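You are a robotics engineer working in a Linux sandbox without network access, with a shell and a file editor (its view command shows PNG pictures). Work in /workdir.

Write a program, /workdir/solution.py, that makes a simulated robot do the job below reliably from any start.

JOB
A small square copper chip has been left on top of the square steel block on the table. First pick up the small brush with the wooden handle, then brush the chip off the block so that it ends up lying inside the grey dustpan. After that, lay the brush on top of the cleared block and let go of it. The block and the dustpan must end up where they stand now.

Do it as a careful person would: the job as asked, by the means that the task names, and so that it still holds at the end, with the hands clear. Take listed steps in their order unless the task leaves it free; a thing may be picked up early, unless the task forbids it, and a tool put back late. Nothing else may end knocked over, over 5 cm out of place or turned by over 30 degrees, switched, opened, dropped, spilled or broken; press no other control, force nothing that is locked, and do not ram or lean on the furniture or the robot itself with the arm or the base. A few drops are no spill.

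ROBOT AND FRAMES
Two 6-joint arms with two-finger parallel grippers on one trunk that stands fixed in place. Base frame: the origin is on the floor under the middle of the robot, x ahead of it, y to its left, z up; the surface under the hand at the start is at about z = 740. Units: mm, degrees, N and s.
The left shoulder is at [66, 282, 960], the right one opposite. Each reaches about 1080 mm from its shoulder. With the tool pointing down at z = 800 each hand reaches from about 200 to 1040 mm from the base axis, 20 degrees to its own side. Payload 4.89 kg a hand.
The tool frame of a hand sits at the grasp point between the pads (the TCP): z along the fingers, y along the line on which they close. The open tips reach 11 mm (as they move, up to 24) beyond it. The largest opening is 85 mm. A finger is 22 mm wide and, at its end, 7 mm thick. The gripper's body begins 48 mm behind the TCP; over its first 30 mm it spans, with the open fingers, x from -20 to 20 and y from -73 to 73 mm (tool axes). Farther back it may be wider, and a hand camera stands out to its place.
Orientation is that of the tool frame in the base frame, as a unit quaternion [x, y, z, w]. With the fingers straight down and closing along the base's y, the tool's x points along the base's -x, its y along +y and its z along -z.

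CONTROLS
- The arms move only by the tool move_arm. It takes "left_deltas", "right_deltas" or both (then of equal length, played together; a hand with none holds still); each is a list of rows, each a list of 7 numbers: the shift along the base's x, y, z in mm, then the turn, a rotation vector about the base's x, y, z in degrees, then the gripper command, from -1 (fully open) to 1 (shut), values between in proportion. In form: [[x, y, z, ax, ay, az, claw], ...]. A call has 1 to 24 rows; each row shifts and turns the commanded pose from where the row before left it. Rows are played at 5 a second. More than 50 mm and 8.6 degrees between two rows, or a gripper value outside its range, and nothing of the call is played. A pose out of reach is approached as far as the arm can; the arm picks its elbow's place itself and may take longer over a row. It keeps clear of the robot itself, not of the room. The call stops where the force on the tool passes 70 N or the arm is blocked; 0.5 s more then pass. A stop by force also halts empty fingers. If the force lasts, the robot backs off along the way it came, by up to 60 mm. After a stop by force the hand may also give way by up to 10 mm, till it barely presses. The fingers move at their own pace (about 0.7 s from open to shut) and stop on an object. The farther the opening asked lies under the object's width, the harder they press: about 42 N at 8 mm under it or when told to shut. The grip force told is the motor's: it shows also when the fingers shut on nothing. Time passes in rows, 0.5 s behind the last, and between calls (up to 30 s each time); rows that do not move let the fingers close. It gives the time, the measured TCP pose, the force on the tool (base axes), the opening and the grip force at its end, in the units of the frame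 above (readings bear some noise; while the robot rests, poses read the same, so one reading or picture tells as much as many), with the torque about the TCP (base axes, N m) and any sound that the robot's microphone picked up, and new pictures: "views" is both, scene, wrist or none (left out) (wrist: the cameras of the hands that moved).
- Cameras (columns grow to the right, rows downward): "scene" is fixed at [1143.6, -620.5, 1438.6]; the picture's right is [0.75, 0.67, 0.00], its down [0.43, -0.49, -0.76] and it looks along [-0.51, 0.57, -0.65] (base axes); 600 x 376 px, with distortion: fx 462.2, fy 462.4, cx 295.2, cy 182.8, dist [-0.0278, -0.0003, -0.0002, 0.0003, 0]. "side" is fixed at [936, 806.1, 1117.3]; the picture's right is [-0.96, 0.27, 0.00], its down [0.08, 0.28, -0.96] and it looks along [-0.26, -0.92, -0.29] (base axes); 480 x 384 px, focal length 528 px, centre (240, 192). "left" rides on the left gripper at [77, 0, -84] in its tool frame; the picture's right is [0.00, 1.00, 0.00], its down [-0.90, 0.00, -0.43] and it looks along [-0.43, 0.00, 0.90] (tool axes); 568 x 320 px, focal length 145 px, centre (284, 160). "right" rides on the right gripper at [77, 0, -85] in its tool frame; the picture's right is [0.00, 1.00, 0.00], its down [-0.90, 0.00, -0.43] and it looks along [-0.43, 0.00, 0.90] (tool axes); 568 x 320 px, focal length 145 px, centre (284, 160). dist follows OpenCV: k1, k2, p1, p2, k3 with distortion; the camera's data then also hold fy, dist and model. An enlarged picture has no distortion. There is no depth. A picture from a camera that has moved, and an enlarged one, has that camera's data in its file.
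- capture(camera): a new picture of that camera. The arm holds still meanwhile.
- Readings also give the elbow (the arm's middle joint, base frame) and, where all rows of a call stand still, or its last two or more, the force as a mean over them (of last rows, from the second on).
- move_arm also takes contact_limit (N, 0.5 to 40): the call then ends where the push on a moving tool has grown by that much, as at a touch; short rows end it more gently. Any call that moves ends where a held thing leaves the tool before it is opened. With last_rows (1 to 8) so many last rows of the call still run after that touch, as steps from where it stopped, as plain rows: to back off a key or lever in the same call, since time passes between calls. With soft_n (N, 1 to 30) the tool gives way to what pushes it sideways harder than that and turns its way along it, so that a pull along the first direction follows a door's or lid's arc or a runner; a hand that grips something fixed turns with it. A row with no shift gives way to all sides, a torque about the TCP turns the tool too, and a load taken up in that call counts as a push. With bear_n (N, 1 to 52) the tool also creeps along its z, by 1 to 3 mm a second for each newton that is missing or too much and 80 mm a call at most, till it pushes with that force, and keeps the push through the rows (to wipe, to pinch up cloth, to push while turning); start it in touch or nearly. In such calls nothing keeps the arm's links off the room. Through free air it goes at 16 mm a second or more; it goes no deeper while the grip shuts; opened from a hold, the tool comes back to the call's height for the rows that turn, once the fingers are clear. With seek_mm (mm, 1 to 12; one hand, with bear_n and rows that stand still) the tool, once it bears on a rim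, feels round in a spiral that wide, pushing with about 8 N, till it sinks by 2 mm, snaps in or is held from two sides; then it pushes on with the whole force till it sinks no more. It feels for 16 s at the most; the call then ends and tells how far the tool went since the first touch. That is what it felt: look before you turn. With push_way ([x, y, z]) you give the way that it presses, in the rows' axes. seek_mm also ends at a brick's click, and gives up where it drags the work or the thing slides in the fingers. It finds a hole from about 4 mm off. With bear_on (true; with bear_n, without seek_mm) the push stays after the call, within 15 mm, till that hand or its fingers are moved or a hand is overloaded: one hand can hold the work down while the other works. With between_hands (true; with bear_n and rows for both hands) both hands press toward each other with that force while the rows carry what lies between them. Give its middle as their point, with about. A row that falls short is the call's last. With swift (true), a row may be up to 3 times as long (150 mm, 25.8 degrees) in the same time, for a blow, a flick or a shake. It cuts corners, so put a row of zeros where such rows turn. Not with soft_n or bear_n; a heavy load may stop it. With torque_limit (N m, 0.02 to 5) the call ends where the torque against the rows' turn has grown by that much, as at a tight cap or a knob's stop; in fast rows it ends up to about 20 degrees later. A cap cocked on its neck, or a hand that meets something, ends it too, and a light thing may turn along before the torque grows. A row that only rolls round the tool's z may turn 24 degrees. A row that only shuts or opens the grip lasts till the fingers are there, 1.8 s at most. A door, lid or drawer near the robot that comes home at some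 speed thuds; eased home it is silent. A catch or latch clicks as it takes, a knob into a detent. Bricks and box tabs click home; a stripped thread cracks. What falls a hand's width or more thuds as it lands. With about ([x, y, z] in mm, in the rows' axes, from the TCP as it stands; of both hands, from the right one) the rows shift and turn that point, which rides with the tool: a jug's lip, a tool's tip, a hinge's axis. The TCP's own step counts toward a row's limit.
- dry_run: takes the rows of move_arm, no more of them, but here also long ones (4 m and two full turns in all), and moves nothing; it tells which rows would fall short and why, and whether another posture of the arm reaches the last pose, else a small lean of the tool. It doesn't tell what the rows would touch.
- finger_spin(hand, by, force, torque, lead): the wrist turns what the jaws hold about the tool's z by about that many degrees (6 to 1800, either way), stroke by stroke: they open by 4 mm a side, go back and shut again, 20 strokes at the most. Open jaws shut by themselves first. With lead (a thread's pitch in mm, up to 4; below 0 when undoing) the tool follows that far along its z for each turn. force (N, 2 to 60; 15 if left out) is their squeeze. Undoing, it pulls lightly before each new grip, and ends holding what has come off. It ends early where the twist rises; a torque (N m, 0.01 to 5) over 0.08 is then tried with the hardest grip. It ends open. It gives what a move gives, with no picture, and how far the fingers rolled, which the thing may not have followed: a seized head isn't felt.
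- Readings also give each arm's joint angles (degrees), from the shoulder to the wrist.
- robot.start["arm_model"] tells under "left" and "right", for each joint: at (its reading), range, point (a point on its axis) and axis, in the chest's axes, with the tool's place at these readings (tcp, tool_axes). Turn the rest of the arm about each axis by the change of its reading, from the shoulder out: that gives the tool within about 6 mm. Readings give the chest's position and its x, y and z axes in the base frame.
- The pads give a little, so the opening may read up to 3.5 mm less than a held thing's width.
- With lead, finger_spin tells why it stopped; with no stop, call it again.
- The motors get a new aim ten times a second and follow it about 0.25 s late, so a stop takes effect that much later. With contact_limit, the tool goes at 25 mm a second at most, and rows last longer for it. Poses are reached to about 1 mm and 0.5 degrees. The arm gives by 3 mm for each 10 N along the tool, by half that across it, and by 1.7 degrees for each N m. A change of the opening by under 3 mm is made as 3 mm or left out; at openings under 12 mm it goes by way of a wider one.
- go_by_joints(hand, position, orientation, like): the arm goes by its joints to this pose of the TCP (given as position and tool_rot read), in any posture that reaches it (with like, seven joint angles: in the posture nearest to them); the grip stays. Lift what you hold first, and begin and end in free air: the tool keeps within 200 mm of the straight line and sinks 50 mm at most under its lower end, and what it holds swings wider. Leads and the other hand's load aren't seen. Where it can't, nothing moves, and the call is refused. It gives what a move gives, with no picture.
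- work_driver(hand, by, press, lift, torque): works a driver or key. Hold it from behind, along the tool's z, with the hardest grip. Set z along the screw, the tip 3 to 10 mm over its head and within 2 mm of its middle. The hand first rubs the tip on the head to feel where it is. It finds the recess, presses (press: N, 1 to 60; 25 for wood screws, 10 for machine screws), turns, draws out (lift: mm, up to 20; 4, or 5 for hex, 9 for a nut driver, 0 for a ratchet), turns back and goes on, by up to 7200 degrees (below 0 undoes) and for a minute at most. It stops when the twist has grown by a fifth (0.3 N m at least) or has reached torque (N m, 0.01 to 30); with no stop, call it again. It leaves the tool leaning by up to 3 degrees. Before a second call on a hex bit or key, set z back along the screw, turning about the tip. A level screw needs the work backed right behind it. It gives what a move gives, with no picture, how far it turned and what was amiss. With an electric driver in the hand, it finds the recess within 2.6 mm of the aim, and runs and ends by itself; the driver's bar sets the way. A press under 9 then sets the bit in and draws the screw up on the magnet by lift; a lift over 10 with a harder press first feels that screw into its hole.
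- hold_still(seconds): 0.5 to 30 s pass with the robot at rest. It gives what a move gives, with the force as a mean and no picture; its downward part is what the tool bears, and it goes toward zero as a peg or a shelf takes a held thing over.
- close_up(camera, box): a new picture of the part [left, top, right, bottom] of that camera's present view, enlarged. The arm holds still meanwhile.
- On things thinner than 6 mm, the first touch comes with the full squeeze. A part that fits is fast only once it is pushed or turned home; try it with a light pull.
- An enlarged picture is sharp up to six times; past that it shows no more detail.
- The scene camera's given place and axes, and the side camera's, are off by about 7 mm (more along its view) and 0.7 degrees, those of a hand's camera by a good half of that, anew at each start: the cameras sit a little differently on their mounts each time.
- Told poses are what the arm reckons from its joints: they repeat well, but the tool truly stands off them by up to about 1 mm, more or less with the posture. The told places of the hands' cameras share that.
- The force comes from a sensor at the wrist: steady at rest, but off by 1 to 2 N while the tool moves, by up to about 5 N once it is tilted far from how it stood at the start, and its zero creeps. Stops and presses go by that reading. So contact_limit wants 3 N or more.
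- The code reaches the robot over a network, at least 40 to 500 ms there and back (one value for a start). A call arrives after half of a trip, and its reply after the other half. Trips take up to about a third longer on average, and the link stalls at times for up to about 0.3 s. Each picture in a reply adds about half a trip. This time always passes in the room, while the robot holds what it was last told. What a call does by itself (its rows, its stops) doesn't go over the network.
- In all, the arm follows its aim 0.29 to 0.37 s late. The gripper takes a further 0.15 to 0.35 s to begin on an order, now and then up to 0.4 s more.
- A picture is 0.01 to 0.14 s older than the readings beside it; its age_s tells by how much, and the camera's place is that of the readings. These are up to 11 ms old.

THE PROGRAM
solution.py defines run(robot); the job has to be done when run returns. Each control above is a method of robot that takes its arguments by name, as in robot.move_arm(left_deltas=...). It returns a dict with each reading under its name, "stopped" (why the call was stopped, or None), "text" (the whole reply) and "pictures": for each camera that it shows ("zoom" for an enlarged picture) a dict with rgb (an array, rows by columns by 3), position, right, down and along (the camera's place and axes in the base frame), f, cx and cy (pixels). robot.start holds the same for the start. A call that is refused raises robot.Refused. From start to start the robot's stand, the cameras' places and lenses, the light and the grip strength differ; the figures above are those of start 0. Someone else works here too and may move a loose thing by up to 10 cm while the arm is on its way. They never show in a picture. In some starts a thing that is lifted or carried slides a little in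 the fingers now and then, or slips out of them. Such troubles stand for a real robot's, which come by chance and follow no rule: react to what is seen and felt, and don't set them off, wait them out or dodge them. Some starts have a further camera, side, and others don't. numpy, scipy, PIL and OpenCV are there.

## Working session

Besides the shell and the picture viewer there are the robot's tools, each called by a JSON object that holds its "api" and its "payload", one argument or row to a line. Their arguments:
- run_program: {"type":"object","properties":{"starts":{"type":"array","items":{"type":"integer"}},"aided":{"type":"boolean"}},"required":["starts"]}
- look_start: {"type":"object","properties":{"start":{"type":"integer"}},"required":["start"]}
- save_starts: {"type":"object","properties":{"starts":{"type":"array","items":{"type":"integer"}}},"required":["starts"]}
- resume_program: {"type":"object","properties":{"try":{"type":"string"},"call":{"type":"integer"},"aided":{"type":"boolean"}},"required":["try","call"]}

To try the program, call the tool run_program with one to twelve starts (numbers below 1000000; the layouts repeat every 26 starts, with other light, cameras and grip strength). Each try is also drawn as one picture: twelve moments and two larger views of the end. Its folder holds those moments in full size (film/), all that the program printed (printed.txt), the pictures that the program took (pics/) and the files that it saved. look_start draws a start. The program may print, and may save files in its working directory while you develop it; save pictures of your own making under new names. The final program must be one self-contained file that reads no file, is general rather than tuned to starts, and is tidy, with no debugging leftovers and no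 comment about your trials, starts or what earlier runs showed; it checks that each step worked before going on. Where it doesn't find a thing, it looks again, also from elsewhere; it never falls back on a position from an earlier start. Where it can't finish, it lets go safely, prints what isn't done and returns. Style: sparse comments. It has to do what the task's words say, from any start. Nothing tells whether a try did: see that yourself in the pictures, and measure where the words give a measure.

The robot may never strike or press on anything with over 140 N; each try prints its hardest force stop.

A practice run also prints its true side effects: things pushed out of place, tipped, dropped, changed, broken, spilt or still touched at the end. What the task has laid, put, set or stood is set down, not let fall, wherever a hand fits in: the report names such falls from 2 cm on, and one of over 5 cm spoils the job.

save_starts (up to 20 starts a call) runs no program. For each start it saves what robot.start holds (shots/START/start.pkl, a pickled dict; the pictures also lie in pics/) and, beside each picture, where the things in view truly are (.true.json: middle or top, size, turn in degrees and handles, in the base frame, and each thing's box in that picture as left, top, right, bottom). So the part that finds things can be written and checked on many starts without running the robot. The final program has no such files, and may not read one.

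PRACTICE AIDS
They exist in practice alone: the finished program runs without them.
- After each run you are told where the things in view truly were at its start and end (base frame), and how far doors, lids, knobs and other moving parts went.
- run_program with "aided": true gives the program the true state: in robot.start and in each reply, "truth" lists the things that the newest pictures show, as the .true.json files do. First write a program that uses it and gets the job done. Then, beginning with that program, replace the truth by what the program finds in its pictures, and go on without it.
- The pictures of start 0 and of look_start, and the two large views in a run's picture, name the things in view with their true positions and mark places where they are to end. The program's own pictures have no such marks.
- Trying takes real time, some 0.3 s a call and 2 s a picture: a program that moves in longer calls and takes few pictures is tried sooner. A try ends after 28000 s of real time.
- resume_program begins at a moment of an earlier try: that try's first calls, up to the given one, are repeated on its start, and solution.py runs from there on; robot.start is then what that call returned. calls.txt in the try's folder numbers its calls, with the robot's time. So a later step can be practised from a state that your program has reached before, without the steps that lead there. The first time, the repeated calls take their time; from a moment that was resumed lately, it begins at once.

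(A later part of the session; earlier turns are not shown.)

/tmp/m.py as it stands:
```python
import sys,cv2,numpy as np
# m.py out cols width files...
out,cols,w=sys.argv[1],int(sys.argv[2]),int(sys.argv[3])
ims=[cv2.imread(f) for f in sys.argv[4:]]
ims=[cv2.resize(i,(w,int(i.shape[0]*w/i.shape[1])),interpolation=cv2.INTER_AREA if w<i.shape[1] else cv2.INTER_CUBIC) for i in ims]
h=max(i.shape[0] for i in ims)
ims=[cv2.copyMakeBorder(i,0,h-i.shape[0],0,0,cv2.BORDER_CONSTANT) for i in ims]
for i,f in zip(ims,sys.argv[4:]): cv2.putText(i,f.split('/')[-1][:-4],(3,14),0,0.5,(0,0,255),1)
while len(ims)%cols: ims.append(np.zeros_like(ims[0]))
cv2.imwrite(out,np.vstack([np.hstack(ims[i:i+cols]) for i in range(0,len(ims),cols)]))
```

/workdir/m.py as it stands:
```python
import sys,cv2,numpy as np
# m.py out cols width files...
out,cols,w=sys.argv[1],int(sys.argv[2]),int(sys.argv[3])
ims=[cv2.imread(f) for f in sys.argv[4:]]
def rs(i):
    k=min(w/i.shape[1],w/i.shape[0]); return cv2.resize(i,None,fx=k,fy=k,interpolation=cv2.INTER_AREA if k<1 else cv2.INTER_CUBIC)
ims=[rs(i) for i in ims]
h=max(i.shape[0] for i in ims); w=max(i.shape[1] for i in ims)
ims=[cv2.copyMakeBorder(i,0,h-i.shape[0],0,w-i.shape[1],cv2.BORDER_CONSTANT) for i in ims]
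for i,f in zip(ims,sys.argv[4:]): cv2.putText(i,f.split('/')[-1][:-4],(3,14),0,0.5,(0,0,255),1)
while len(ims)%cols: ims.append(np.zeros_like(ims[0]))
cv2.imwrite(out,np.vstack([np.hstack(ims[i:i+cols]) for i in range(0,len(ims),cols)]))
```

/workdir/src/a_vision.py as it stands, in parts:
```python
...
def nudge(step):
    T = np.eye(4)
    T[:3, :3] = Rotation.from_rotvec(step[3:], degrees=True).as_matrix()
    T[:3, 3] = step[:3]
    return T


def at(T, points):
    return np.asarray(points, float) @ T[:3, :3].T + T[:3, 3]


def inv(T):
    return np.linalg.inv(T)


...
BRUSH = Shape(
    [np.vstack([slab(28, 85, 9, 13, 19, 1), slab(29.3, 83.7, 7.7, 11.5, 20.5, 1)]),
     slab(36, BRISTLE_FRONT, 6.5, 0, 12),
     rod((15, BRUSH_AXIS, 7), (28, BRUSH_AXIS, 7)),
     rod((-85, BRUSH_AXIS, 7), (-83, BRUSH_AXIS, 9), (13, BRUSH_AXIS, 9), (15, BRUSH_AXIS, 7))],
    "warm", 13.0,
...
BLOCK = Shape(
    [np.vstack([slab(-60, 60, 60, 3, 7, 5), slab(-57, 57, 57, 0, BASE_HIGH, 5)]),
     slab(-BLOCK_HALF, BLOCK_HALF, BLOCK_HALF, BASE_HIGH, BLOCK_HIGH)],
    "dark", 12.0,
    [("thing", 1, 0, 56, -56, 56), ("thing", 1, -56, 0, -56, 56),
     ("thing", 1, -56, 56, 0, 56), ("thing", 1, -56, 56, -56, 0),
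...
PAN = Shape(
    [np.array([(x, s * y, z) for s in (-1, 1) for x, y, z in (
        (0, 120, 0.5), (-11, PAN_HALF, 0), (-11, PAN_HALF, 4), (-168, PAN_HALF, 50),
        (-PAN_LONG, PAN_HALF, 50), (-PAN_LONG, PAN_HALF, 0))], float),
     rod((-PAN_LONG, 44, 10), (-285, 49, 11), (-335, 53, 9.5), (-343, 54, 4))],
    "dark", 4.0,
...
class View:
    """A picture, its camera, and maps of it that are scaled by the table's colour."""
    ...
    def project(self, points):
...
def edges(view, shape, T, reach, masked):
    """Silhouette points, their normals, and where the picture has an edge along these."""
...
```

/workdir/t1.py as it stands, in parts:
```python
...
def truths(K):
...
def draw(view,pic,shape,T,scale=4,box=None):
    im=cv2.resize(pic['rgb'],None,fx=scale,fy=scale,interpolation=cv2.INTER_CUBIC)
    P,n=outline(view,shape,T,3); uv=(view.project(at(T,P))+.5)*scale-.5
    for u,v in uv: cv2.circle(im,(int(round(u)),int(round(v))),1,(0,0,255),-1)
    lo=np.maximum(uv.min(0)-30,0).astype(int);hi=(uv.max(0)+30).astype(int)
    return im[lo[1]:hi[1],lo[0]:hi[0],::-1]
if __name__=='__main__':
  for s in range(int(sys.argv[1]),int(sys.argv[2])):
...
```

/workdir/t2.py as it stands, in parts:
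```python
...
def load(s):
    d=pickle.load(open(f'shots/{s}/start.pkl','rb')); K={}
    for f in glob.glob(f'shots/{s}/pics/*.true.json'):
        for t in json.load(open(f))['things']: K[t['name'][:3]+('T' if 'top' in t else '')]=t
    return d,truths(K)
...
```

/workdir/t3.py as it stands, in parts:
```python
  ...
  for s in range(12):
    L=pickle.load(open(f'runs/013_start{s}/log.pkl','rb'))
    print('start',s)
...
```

View /workdir/view/a.png

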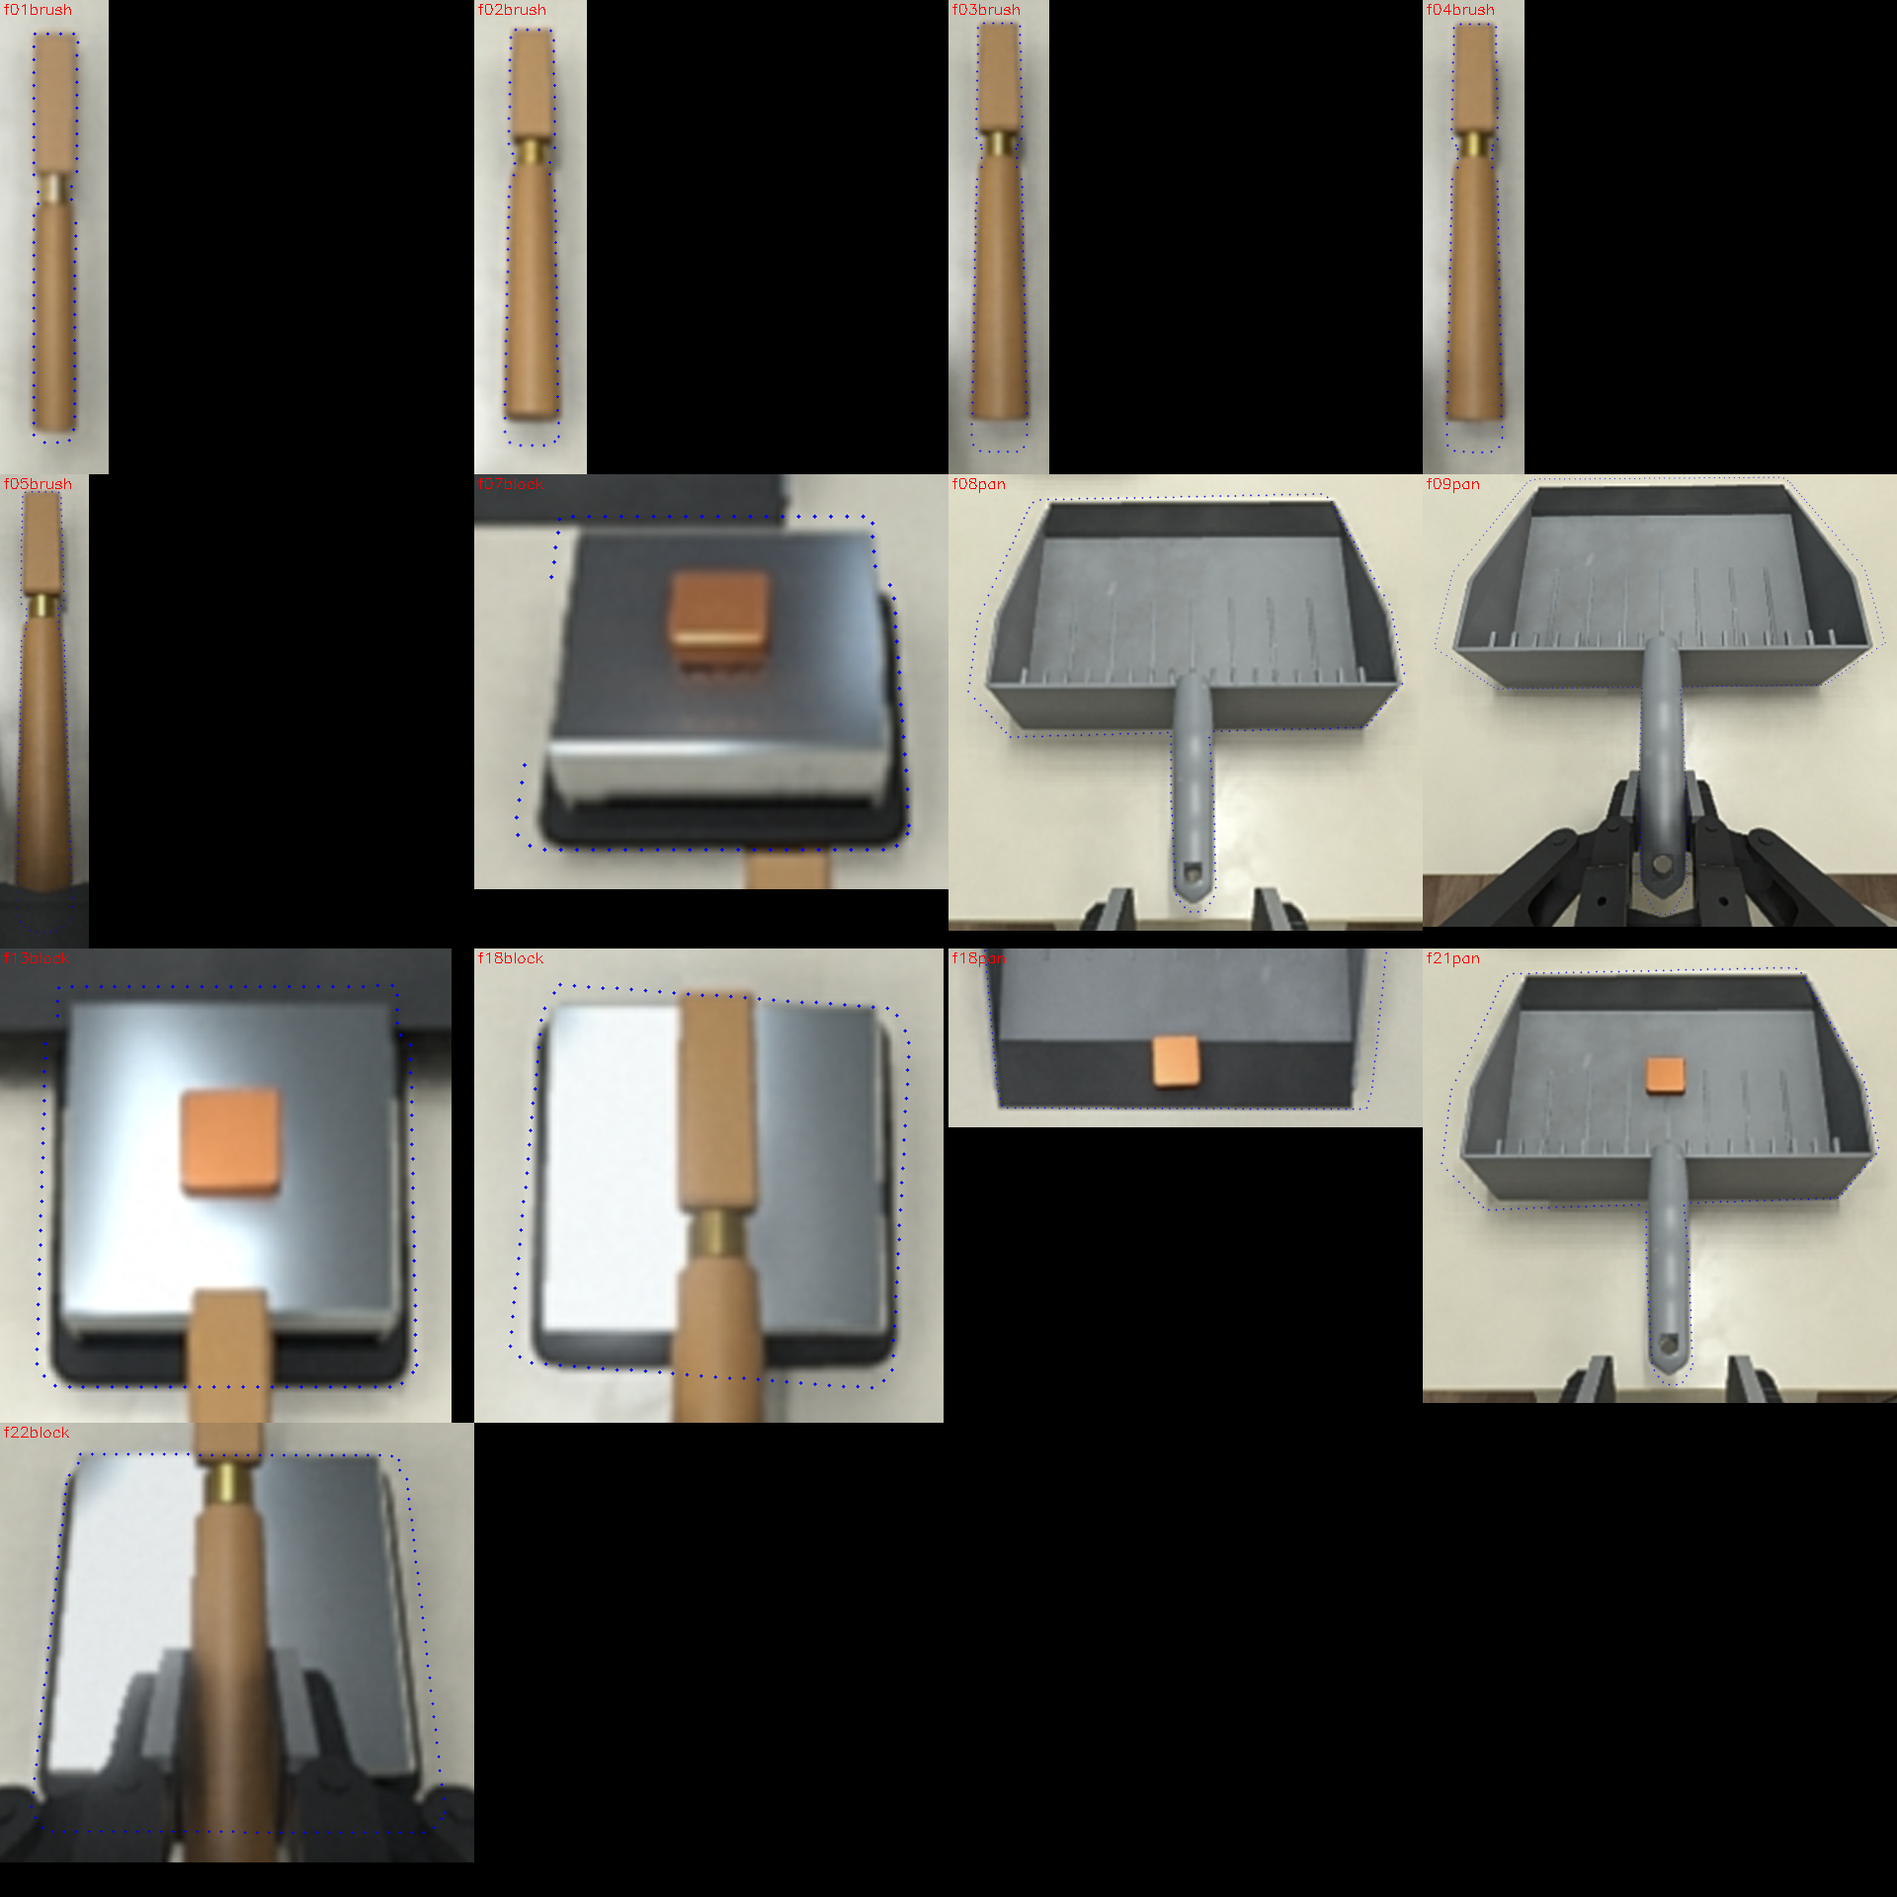

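```bash
cd /workdir && cat > t4.py <<'E'
exec(open('t1.py').read().split("if __name__")[0])
np.set_printoptions(precision=2,suppress=True,linewidth=170)
def tool(p,q):
    T=np.eye(4); T[:3,:3]=Rotation.from_quat(q).as_matrix(); T[:3,3]=p; return T
ims=[]
for s in range(12):
    d=pickle.load(open(f'shots/{s}/start.pkl','rb'))
    o=[]
    for h in('left','right'):
        v=View(d['pictures'][h],True); M=inv(tool(d[h+'_position'],d[h+'_tool_rot']))@v.T
        o+=[M[:3,3],Rotation.from_matrix(M[:3,:3]).as_rotvec(degrees=True)]
    print(s,*o)
    ims.append(cv2.resize(d['pictures']['left']['rgb'][160:,134:434,::-1],None,fx=2,fy=2,interpolation=cv2.INTER_CUBIC))
for im in ims:
    for x in range(0,600,100): cv2.line(im,(x,0),(x,320),(0,0,255),1)
    for y in range(0,320,100): cv2.line(im,(0,y),(600,y),(0,0,255),1)
cv2.imwrite('view/a.png',np.vstack([np.hstack(ims[i:i+3]) for i in range(0,12,3)]))
E
python3 t4.py
```

```text
0 [ 75.8   0.4 -83.6] [-20.06 -20.05  88.35] [ 76.23  -0.18 -83.75] [-20.08 -19.95  88.42]
1 [ 76.8  -0.9 -83.7] [-20.02 -19.89  88.38] [ 76.8  -0.3 -83.9] [-20.05 -19.93  88.36]
2 [ 77.9   -0.04 -83.6 ] [-19.85 -19.93  88.35] [ 77.33  -0.3  -83.85] [-19.91 -19.9   88.33]
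3 [ 75.9   0.6 -83.8] [-20.02 -20.03  88.41] [ 76.57   0.1  -83.85] [-20.01 -19.95  88.47]
4 [ 76.1    0.25 -84.  ] [-19.88 -20.04  88.43] [ 76.3    0.05 -84.3 ] [-19.9  -20.08  88.46]
5 [ 77.5   0.8 -83.6] [-20.04 -20.01  88.39] [ 77.    0.3 -84. ] [-20.03 -20.02  88.36]
6 [ 77.5   0.  -83.8] [-20.   -19.96  88.37] [ 77.3  -0.3 -83.7] [-20.01 -19.96  88.38]
7 [ 76.4  -0.8 -83.7] [-19.92 -19.95  88.37] [ 76.5  -0.4 -84.2] [-19.92 -19.96  88.37]
8 [ 76.87   0.95 -83.85] [-19.92 -20.05  88.43] [ 77.1   0.5 -83.7] [-19.93 -20.02  88.47]
9 [ 77.4  -0.4 -84. ] [-20.08 -20.03  88.4 ] [ 77.1  -0.3 -83.9] [-20.08 -19.97  88.38]
10 [ 76.9    1.08 -84.  ] [-19.92 -19.94  88.36] [ 76.8   0.1 -84. ] [-19.86 -19.98  88.37]
11 [ 77.3  -0.1 -84. ] [-19.96 -19.99  88.37] [ 77.3  -0.6 -84.1] [-19.98 -19.95  88.36]
```

View /workdir/view/a.png

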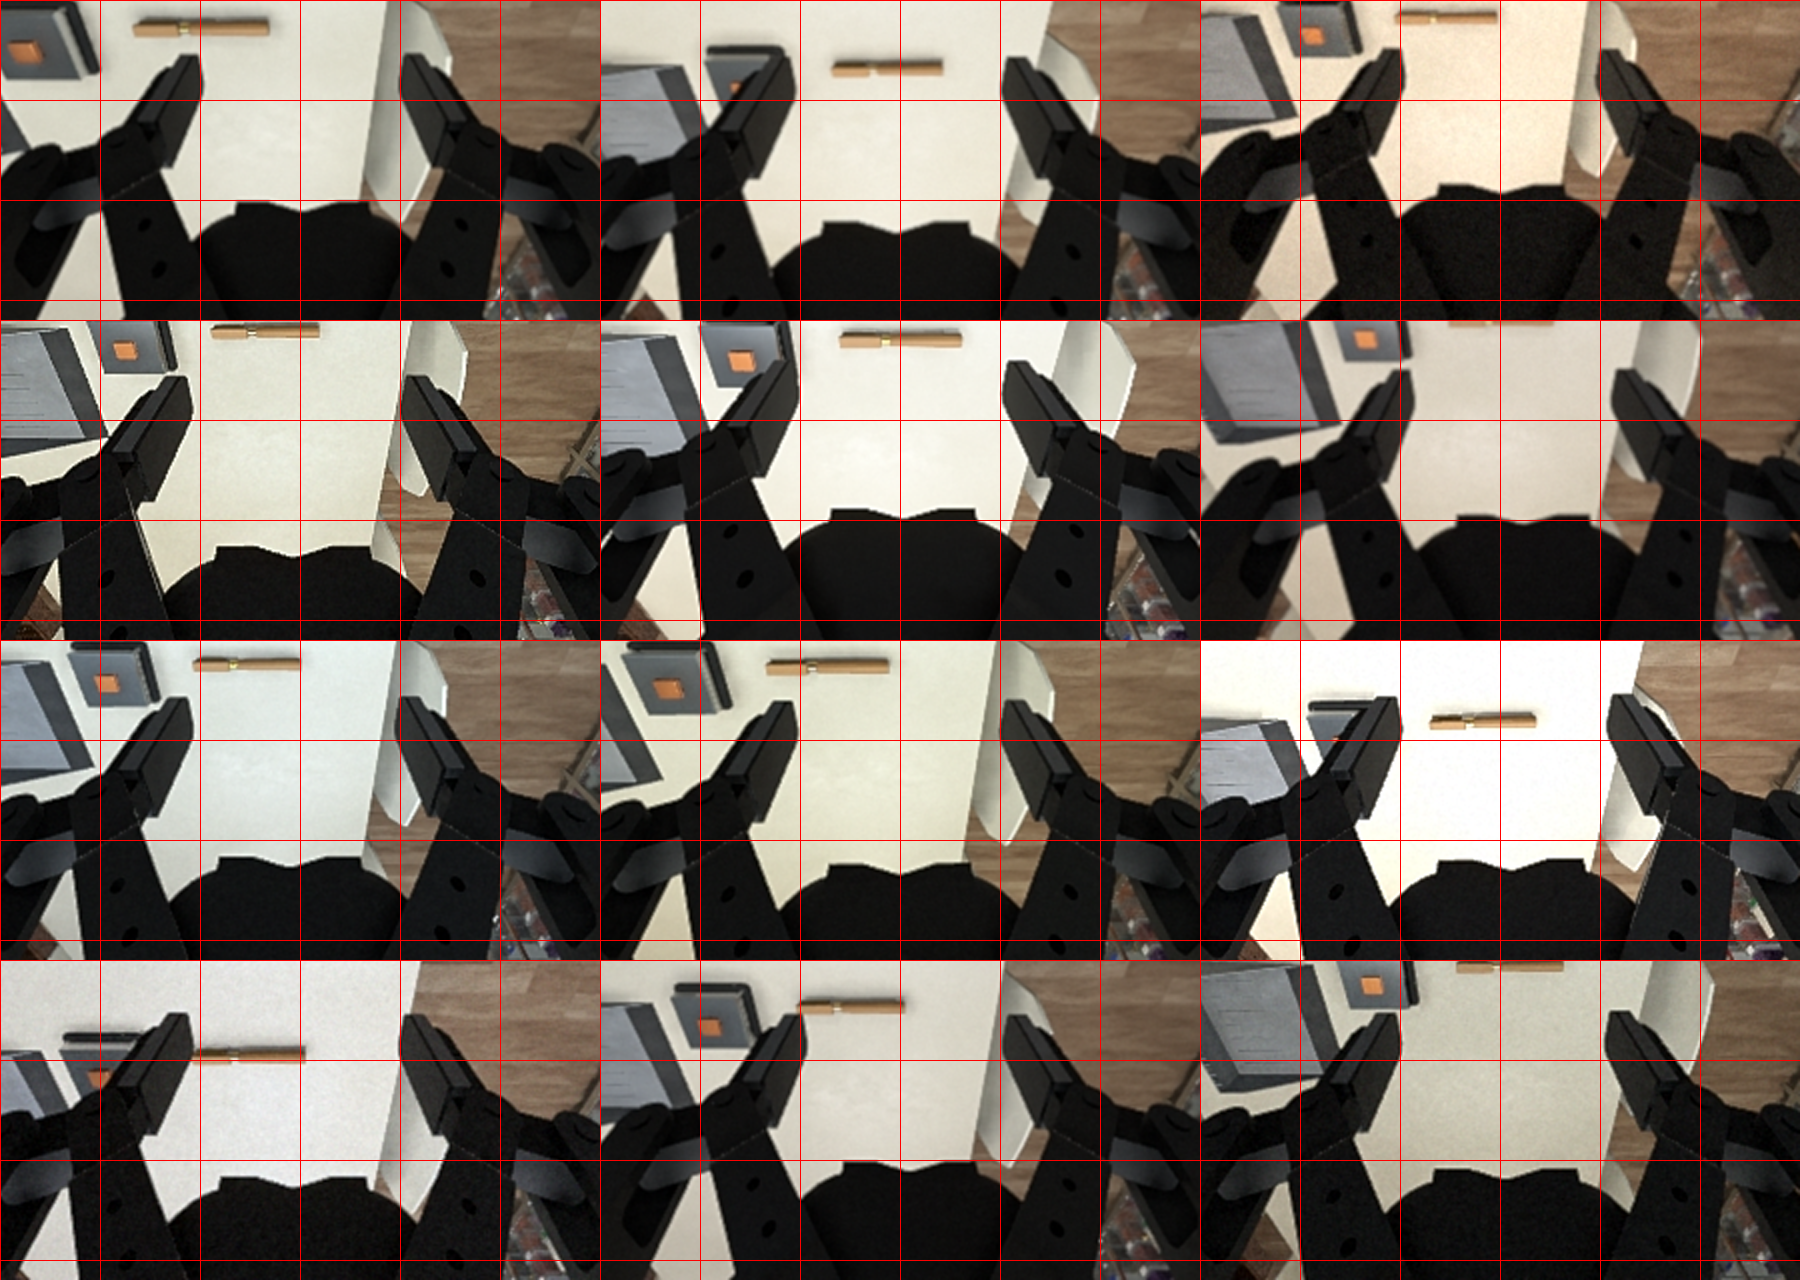

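```bash
cd /workdir && cat > t5.py <<'E'
exec(open('t1.py').read().split("if __name__")[0])
np.set_printoptions(precision=2,suppress=True,linewidth=170)
def tool(p,q):
    T=np.eye(4); T[:3,:3]=Rotation.from_quat(q).as_matrix(); T[:3,3]=p; return T
def calib(items,reaches=(8,6,4,2.5,2,1.5,1.5),x=None):
    # items: (view,shape,T); mount error in the camera's own frame
    x=np.zeros(6) if x is None else x; base={id(v):v.T.copy() for v,_,_ in items}
    prior=1/np.array([10,10,10,2,2,2.])
    def setx(x):
        for v,_,_ in items: v.T=base[id(v)]@nudge(x)
    for reach in reaches:
        setx(x); seen=[(v,T,*edges(v,sh,T,reach,True)) for v,sh,T in items]
        def misses(x):
            setx(x); return np.concatenate([((v.project(at(T,P[h]))-uv[h])*n[h]).sum(1) for v,T,P,n,uv,h in seen])
        m=misses(x); J=np.column_stack([(misses(x+.05*e)-m)/.05 for e in np.eye(6)])
        for sc in (1,.6,.35,.25):
            w=1/(1+(m/(sc*reach))**2); mv=np.linalg.solve(J.T@(J*w[:,None])+np.diag(prior**2),-J.T@(w*m)-prior**2*x); x=x+mv; m=m+J@mv
    setx(x); return x,np.median(abs(m)),np.median(m),(abs(m)<1).mean()
if __name__=='__main__':
  out={}
  for s in range(12):
    L=pickle.load(open(f'runs/013_start{s}/log.pkl','rb'))
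    for hand in('left','right'):
        items=[]
        for e in L:
            tag,cam,pic,K=e[:4]
            if cam!=hand: continue
            G=truths(K); v=View(pic,True)
            if hand=='left':
                if tag in('start','pre'): items+=[(v,BLOCK,G['block'])]
                if tag in('pre',): items+=[(v,BRUSH,G['brush'])]
                if tag in('lift','flat'): items+=[(v,BLOCK,G['block'])]
                if tag in('done','start'): items+=[(v,PAN,G['pan'])]
            elif tag in('ppre','pheld'): items+=[(v,PAN,G['pan'])]
        if items:
            r=calib(items); print(s,hand,r[0],np.round(r[1:],2)); out[s,hand]=r[0]
            if s==0:
                for i,(v,sh,T) in enumerate(items):
                    pic=[e[2] for e in L if np.allclose(View(e[2],True).rgb,v.rgb)][0]
                    im=draw(v,pic,sh,T)
                    if im.size: cv2.imwrite(f'view/g{hand}{i:02d}.png',im)
  pickle.dump(out,open('mounts.pkl','wb'))
E
rm view/f*.png; python3 t5.py; python3 m.py view/a.png 4 480 view/g*.png; python3 -c "
import pickle
L=pickle.load(open('runs/013_start0/log.pkl','rb')); print(L[8][3])"
```

```text
0 left [ 1.08 -0.45 -9.59  0.03 -0.16  0.2 ] [0.3  0.2  0.89]
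0 right [-0.94  1.06 -9.26 -0.07 -0.28  0.26] [ 0.25 -0.01  0.92]
1 left [ 1.45  0.92 -3.55  0.11 -0.37  0.26] [0.27 0.15 0.93]
1 right [ 0.62  2.96 -2.64 -0.27 -0.21  0.52] [ 0.2  -0.01  0.94]
2 left [ -1.67   1.45 -14.55  -0.05  -0.01  -0.08] [0.28 0.14 0.91]
2 right [ 1.38  1.63  2.73 -0.23 -0.24  0.31] [ 0.29 -0.02  0.92]
3 left [ 3.03 -0.16 -0.06  0.1  -0.14  0.11] [0.22 0.07 0.97]
4 left [-0.03  5.77 -3.43  0.15  0.1  -0.06] [0.31 0.15 0.93]
4 right [-2.35  2.07  2.27 -0.03 -0.16 -0.14] [ 0.3  -0.01  0.97]
5 left [-4.69 -0.16 -9.95 -0.41 -0.42  0.33] [0.3  0.18 0.92]
5 right [-5.53  7.55 -2.24  0.22 -0.09 -0.07] [0.19 0.01 0.94]
6 left [ 2.06 -1.45 -3.87 -0.03 -0.    0.13] [0.3  0.17 0.91]
6 right [ 0.85 -0.19 -4.96  0.11 -0.42 -0.16] [ 0.18 -0.04  0.93]
7 left [ 0.88 -1.46 -4.26  0.03  0.1   0.22] [0.29 0.16 0.93]
7 right [ 1.41 -0.35  5.91  0.26 -0.41 -0.38] [ 0.24 -0.    0.92]
8 left [-2.46 -1.91 -2.85 -0.48  0.16  0.4 ] [0.29 0.08 0.95]
8 right [ 0.51 -0.54 -6.52 -0.03  0.2  -0.13] [ 0.21 -0.03  0.93]
9 left [ 1.85  0.73 -1.39 -0.08  0.01 -0.31] [0.31 0.19 0.93]
9 right [  0.17  -1.73 -12.13   0.    -0.15  -0.45] [0.25 0.01 0.93]
10 left [-1.64  1.87 -7.51  0.4  -0.13 -0.11] [0.27 0.14 0.92]
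10 right [ 1.87  5.77 -5.41 -0.01 -0.29  0.32] [ 0.19 -0.01  0.94]
11 left [-1.19  1.48 -3.89 -0.03 -0.24  0.44] [0.29 0.1  0.93]
11 right [ 1.18  3.46 -4.08  0.34 -0.14  0.01] [ 0.1  -0.02  0.94]
{'bra': {'name': 'brass brush', 'centre': [780.0, 186.0, 800.0], 'size': [18.0, 170.0, 21.0], 'yaw': -180.0, 'tilt': 0, 'foot_top_z': [789.0, 810.0], 'handles': [[780.0, 221.0, 800.0]]}, 'cop': {'name': 'copper offcut', 'centre': [800.0, -30.0, 773.0], 'size': [30.0, 30.0, 7.0], 'yaw': 90.0, 'tilt': 0, 'foot_top_z': [770.0, 777.0]}, 'dusT': {'name': 'dustpan', 'top': [900.0, -270.0, 745.0], 'size': [143.0, 202.0], 'yaw': 90.0}, 'ste': {'name': 'steel bench block', 'centre': [800.0, -30.0, 755.0], 'size': [120.0, 120.0, 30.0], 'yaw': 90.0, 'tilt': 0, 'foot_top_z': [740.0, 770.0]}, 'dus': {'name': 'dustpan', 'centre': [900.0, -308.0, 772.0], 'size': [343.0, 245.0, 64.0], 'yaw': 90.0, 'tilt': 0, 'foot_top_z': [740.0, 804.0], 'handles': [[900.0, -426.0, 789.0]]}, 'pla': {'name': 'plastic chair', 'centre': [910.0, -345.0, 403.0], 'size': [481.0, 522.0, 807.0], 'yaw': -180.0, 'tilt': 0, 'foot_top_z': [0.0, 806.0]}}
```

View /workdir/view/a.png

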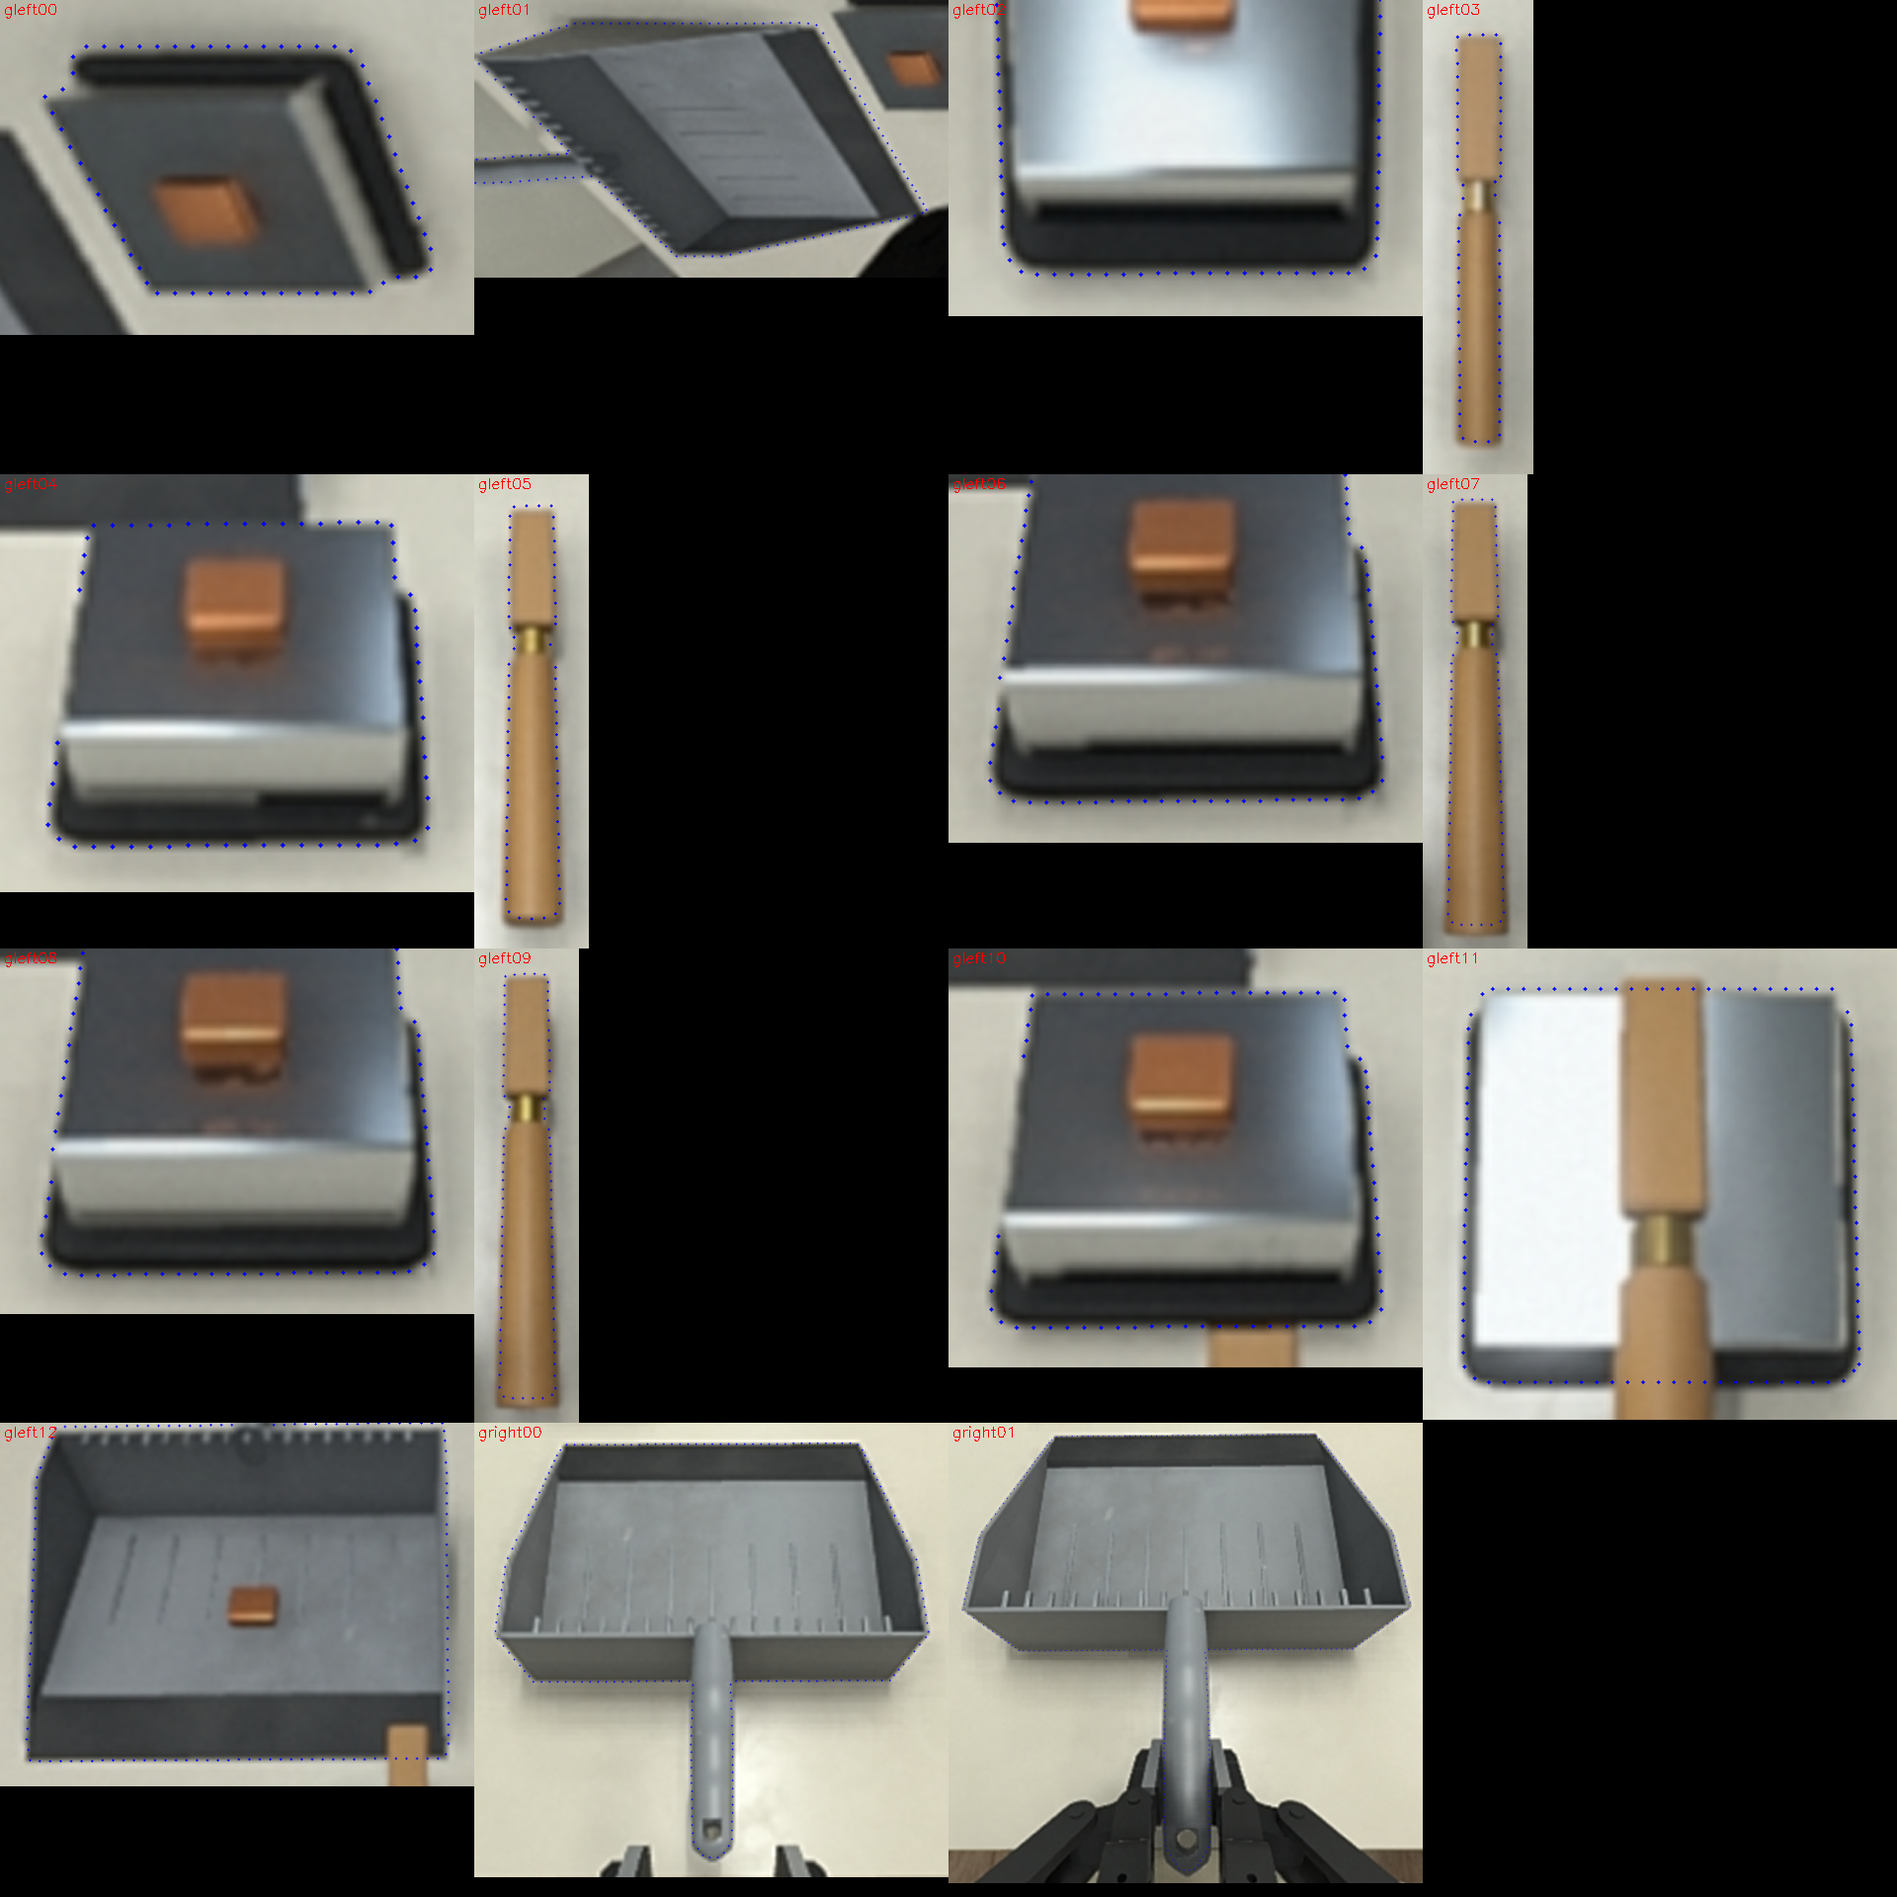

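```bash
cd /workdir && cat > t6.py <<'E'
exec(open('t5.py').read().split("if __name__")[0])
M=pickle.load(open('mounts.pkl','rb'))
ims=[]
for s,h in((0,'left'),(1,'left'),(4,'left'),(5,'left')):
    d=pickle.load(open(f'shots/{s}/start.pkl','rb')); pic=d['pictures'][h]
    v=View(pic,True); v.T=v.T@nudge(M[s,h]); T=tool(d[h+'_position'],d[h+'_tool_rot'])
    k=7; im=cv2.resize((255*(pic['rgb']/255.)**0.6).astype(np.uint8),None,fx=k,fy=k,interpolation=cv2.INTER_CUBIC)[:,:,::-1].copy()
    def line(a,b,c=(0,0,255)):
        uv=(v.project(at(T,[a,b]))+.5)*k-.5; cv2.line(im,tuple(np.round(uv[0]).astype(int)),tuple(np.round(uv[1]).astype(int)),c,1)
    for sy in(-1,1):
        for x in(-11,11):
            for y in(42.5,49.5): line((x,sy*y,11),(x,sy*y,-26))
            line((x,sy*42.5,11),(x,sy*49.5,11))
        for y in(42.5,49.5): line((-11,sy*y,11),(11,sy*y,11))
    for x in(-20,20): line((x,-15,-48),(x,15,-48),(0,255,0))
    ims.append(im[170*k:320*k,160*k:310*k])
cv2.imwrite('view/a.png',np.vstack([np.hstack(ims[i:i+2]) for i in range(0,4,2)]))
E
python3 t6.py
```

```text
Traceback (most recent call last):
  File "/workdir/t6.py", line 1, in <module>
    exec(open('t5.py').read().split("if __name__")[0])
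    ~~~~^^^^^^^^^^^^^^^^^^^^^^^^^^^^^^^^^^^^^^^^^^^^^^
  File "<string>", line 1
    exec(open('t1.py').read().split("
                                    ^
SyntaxError: unterminated string literal (detected at line 1)
```

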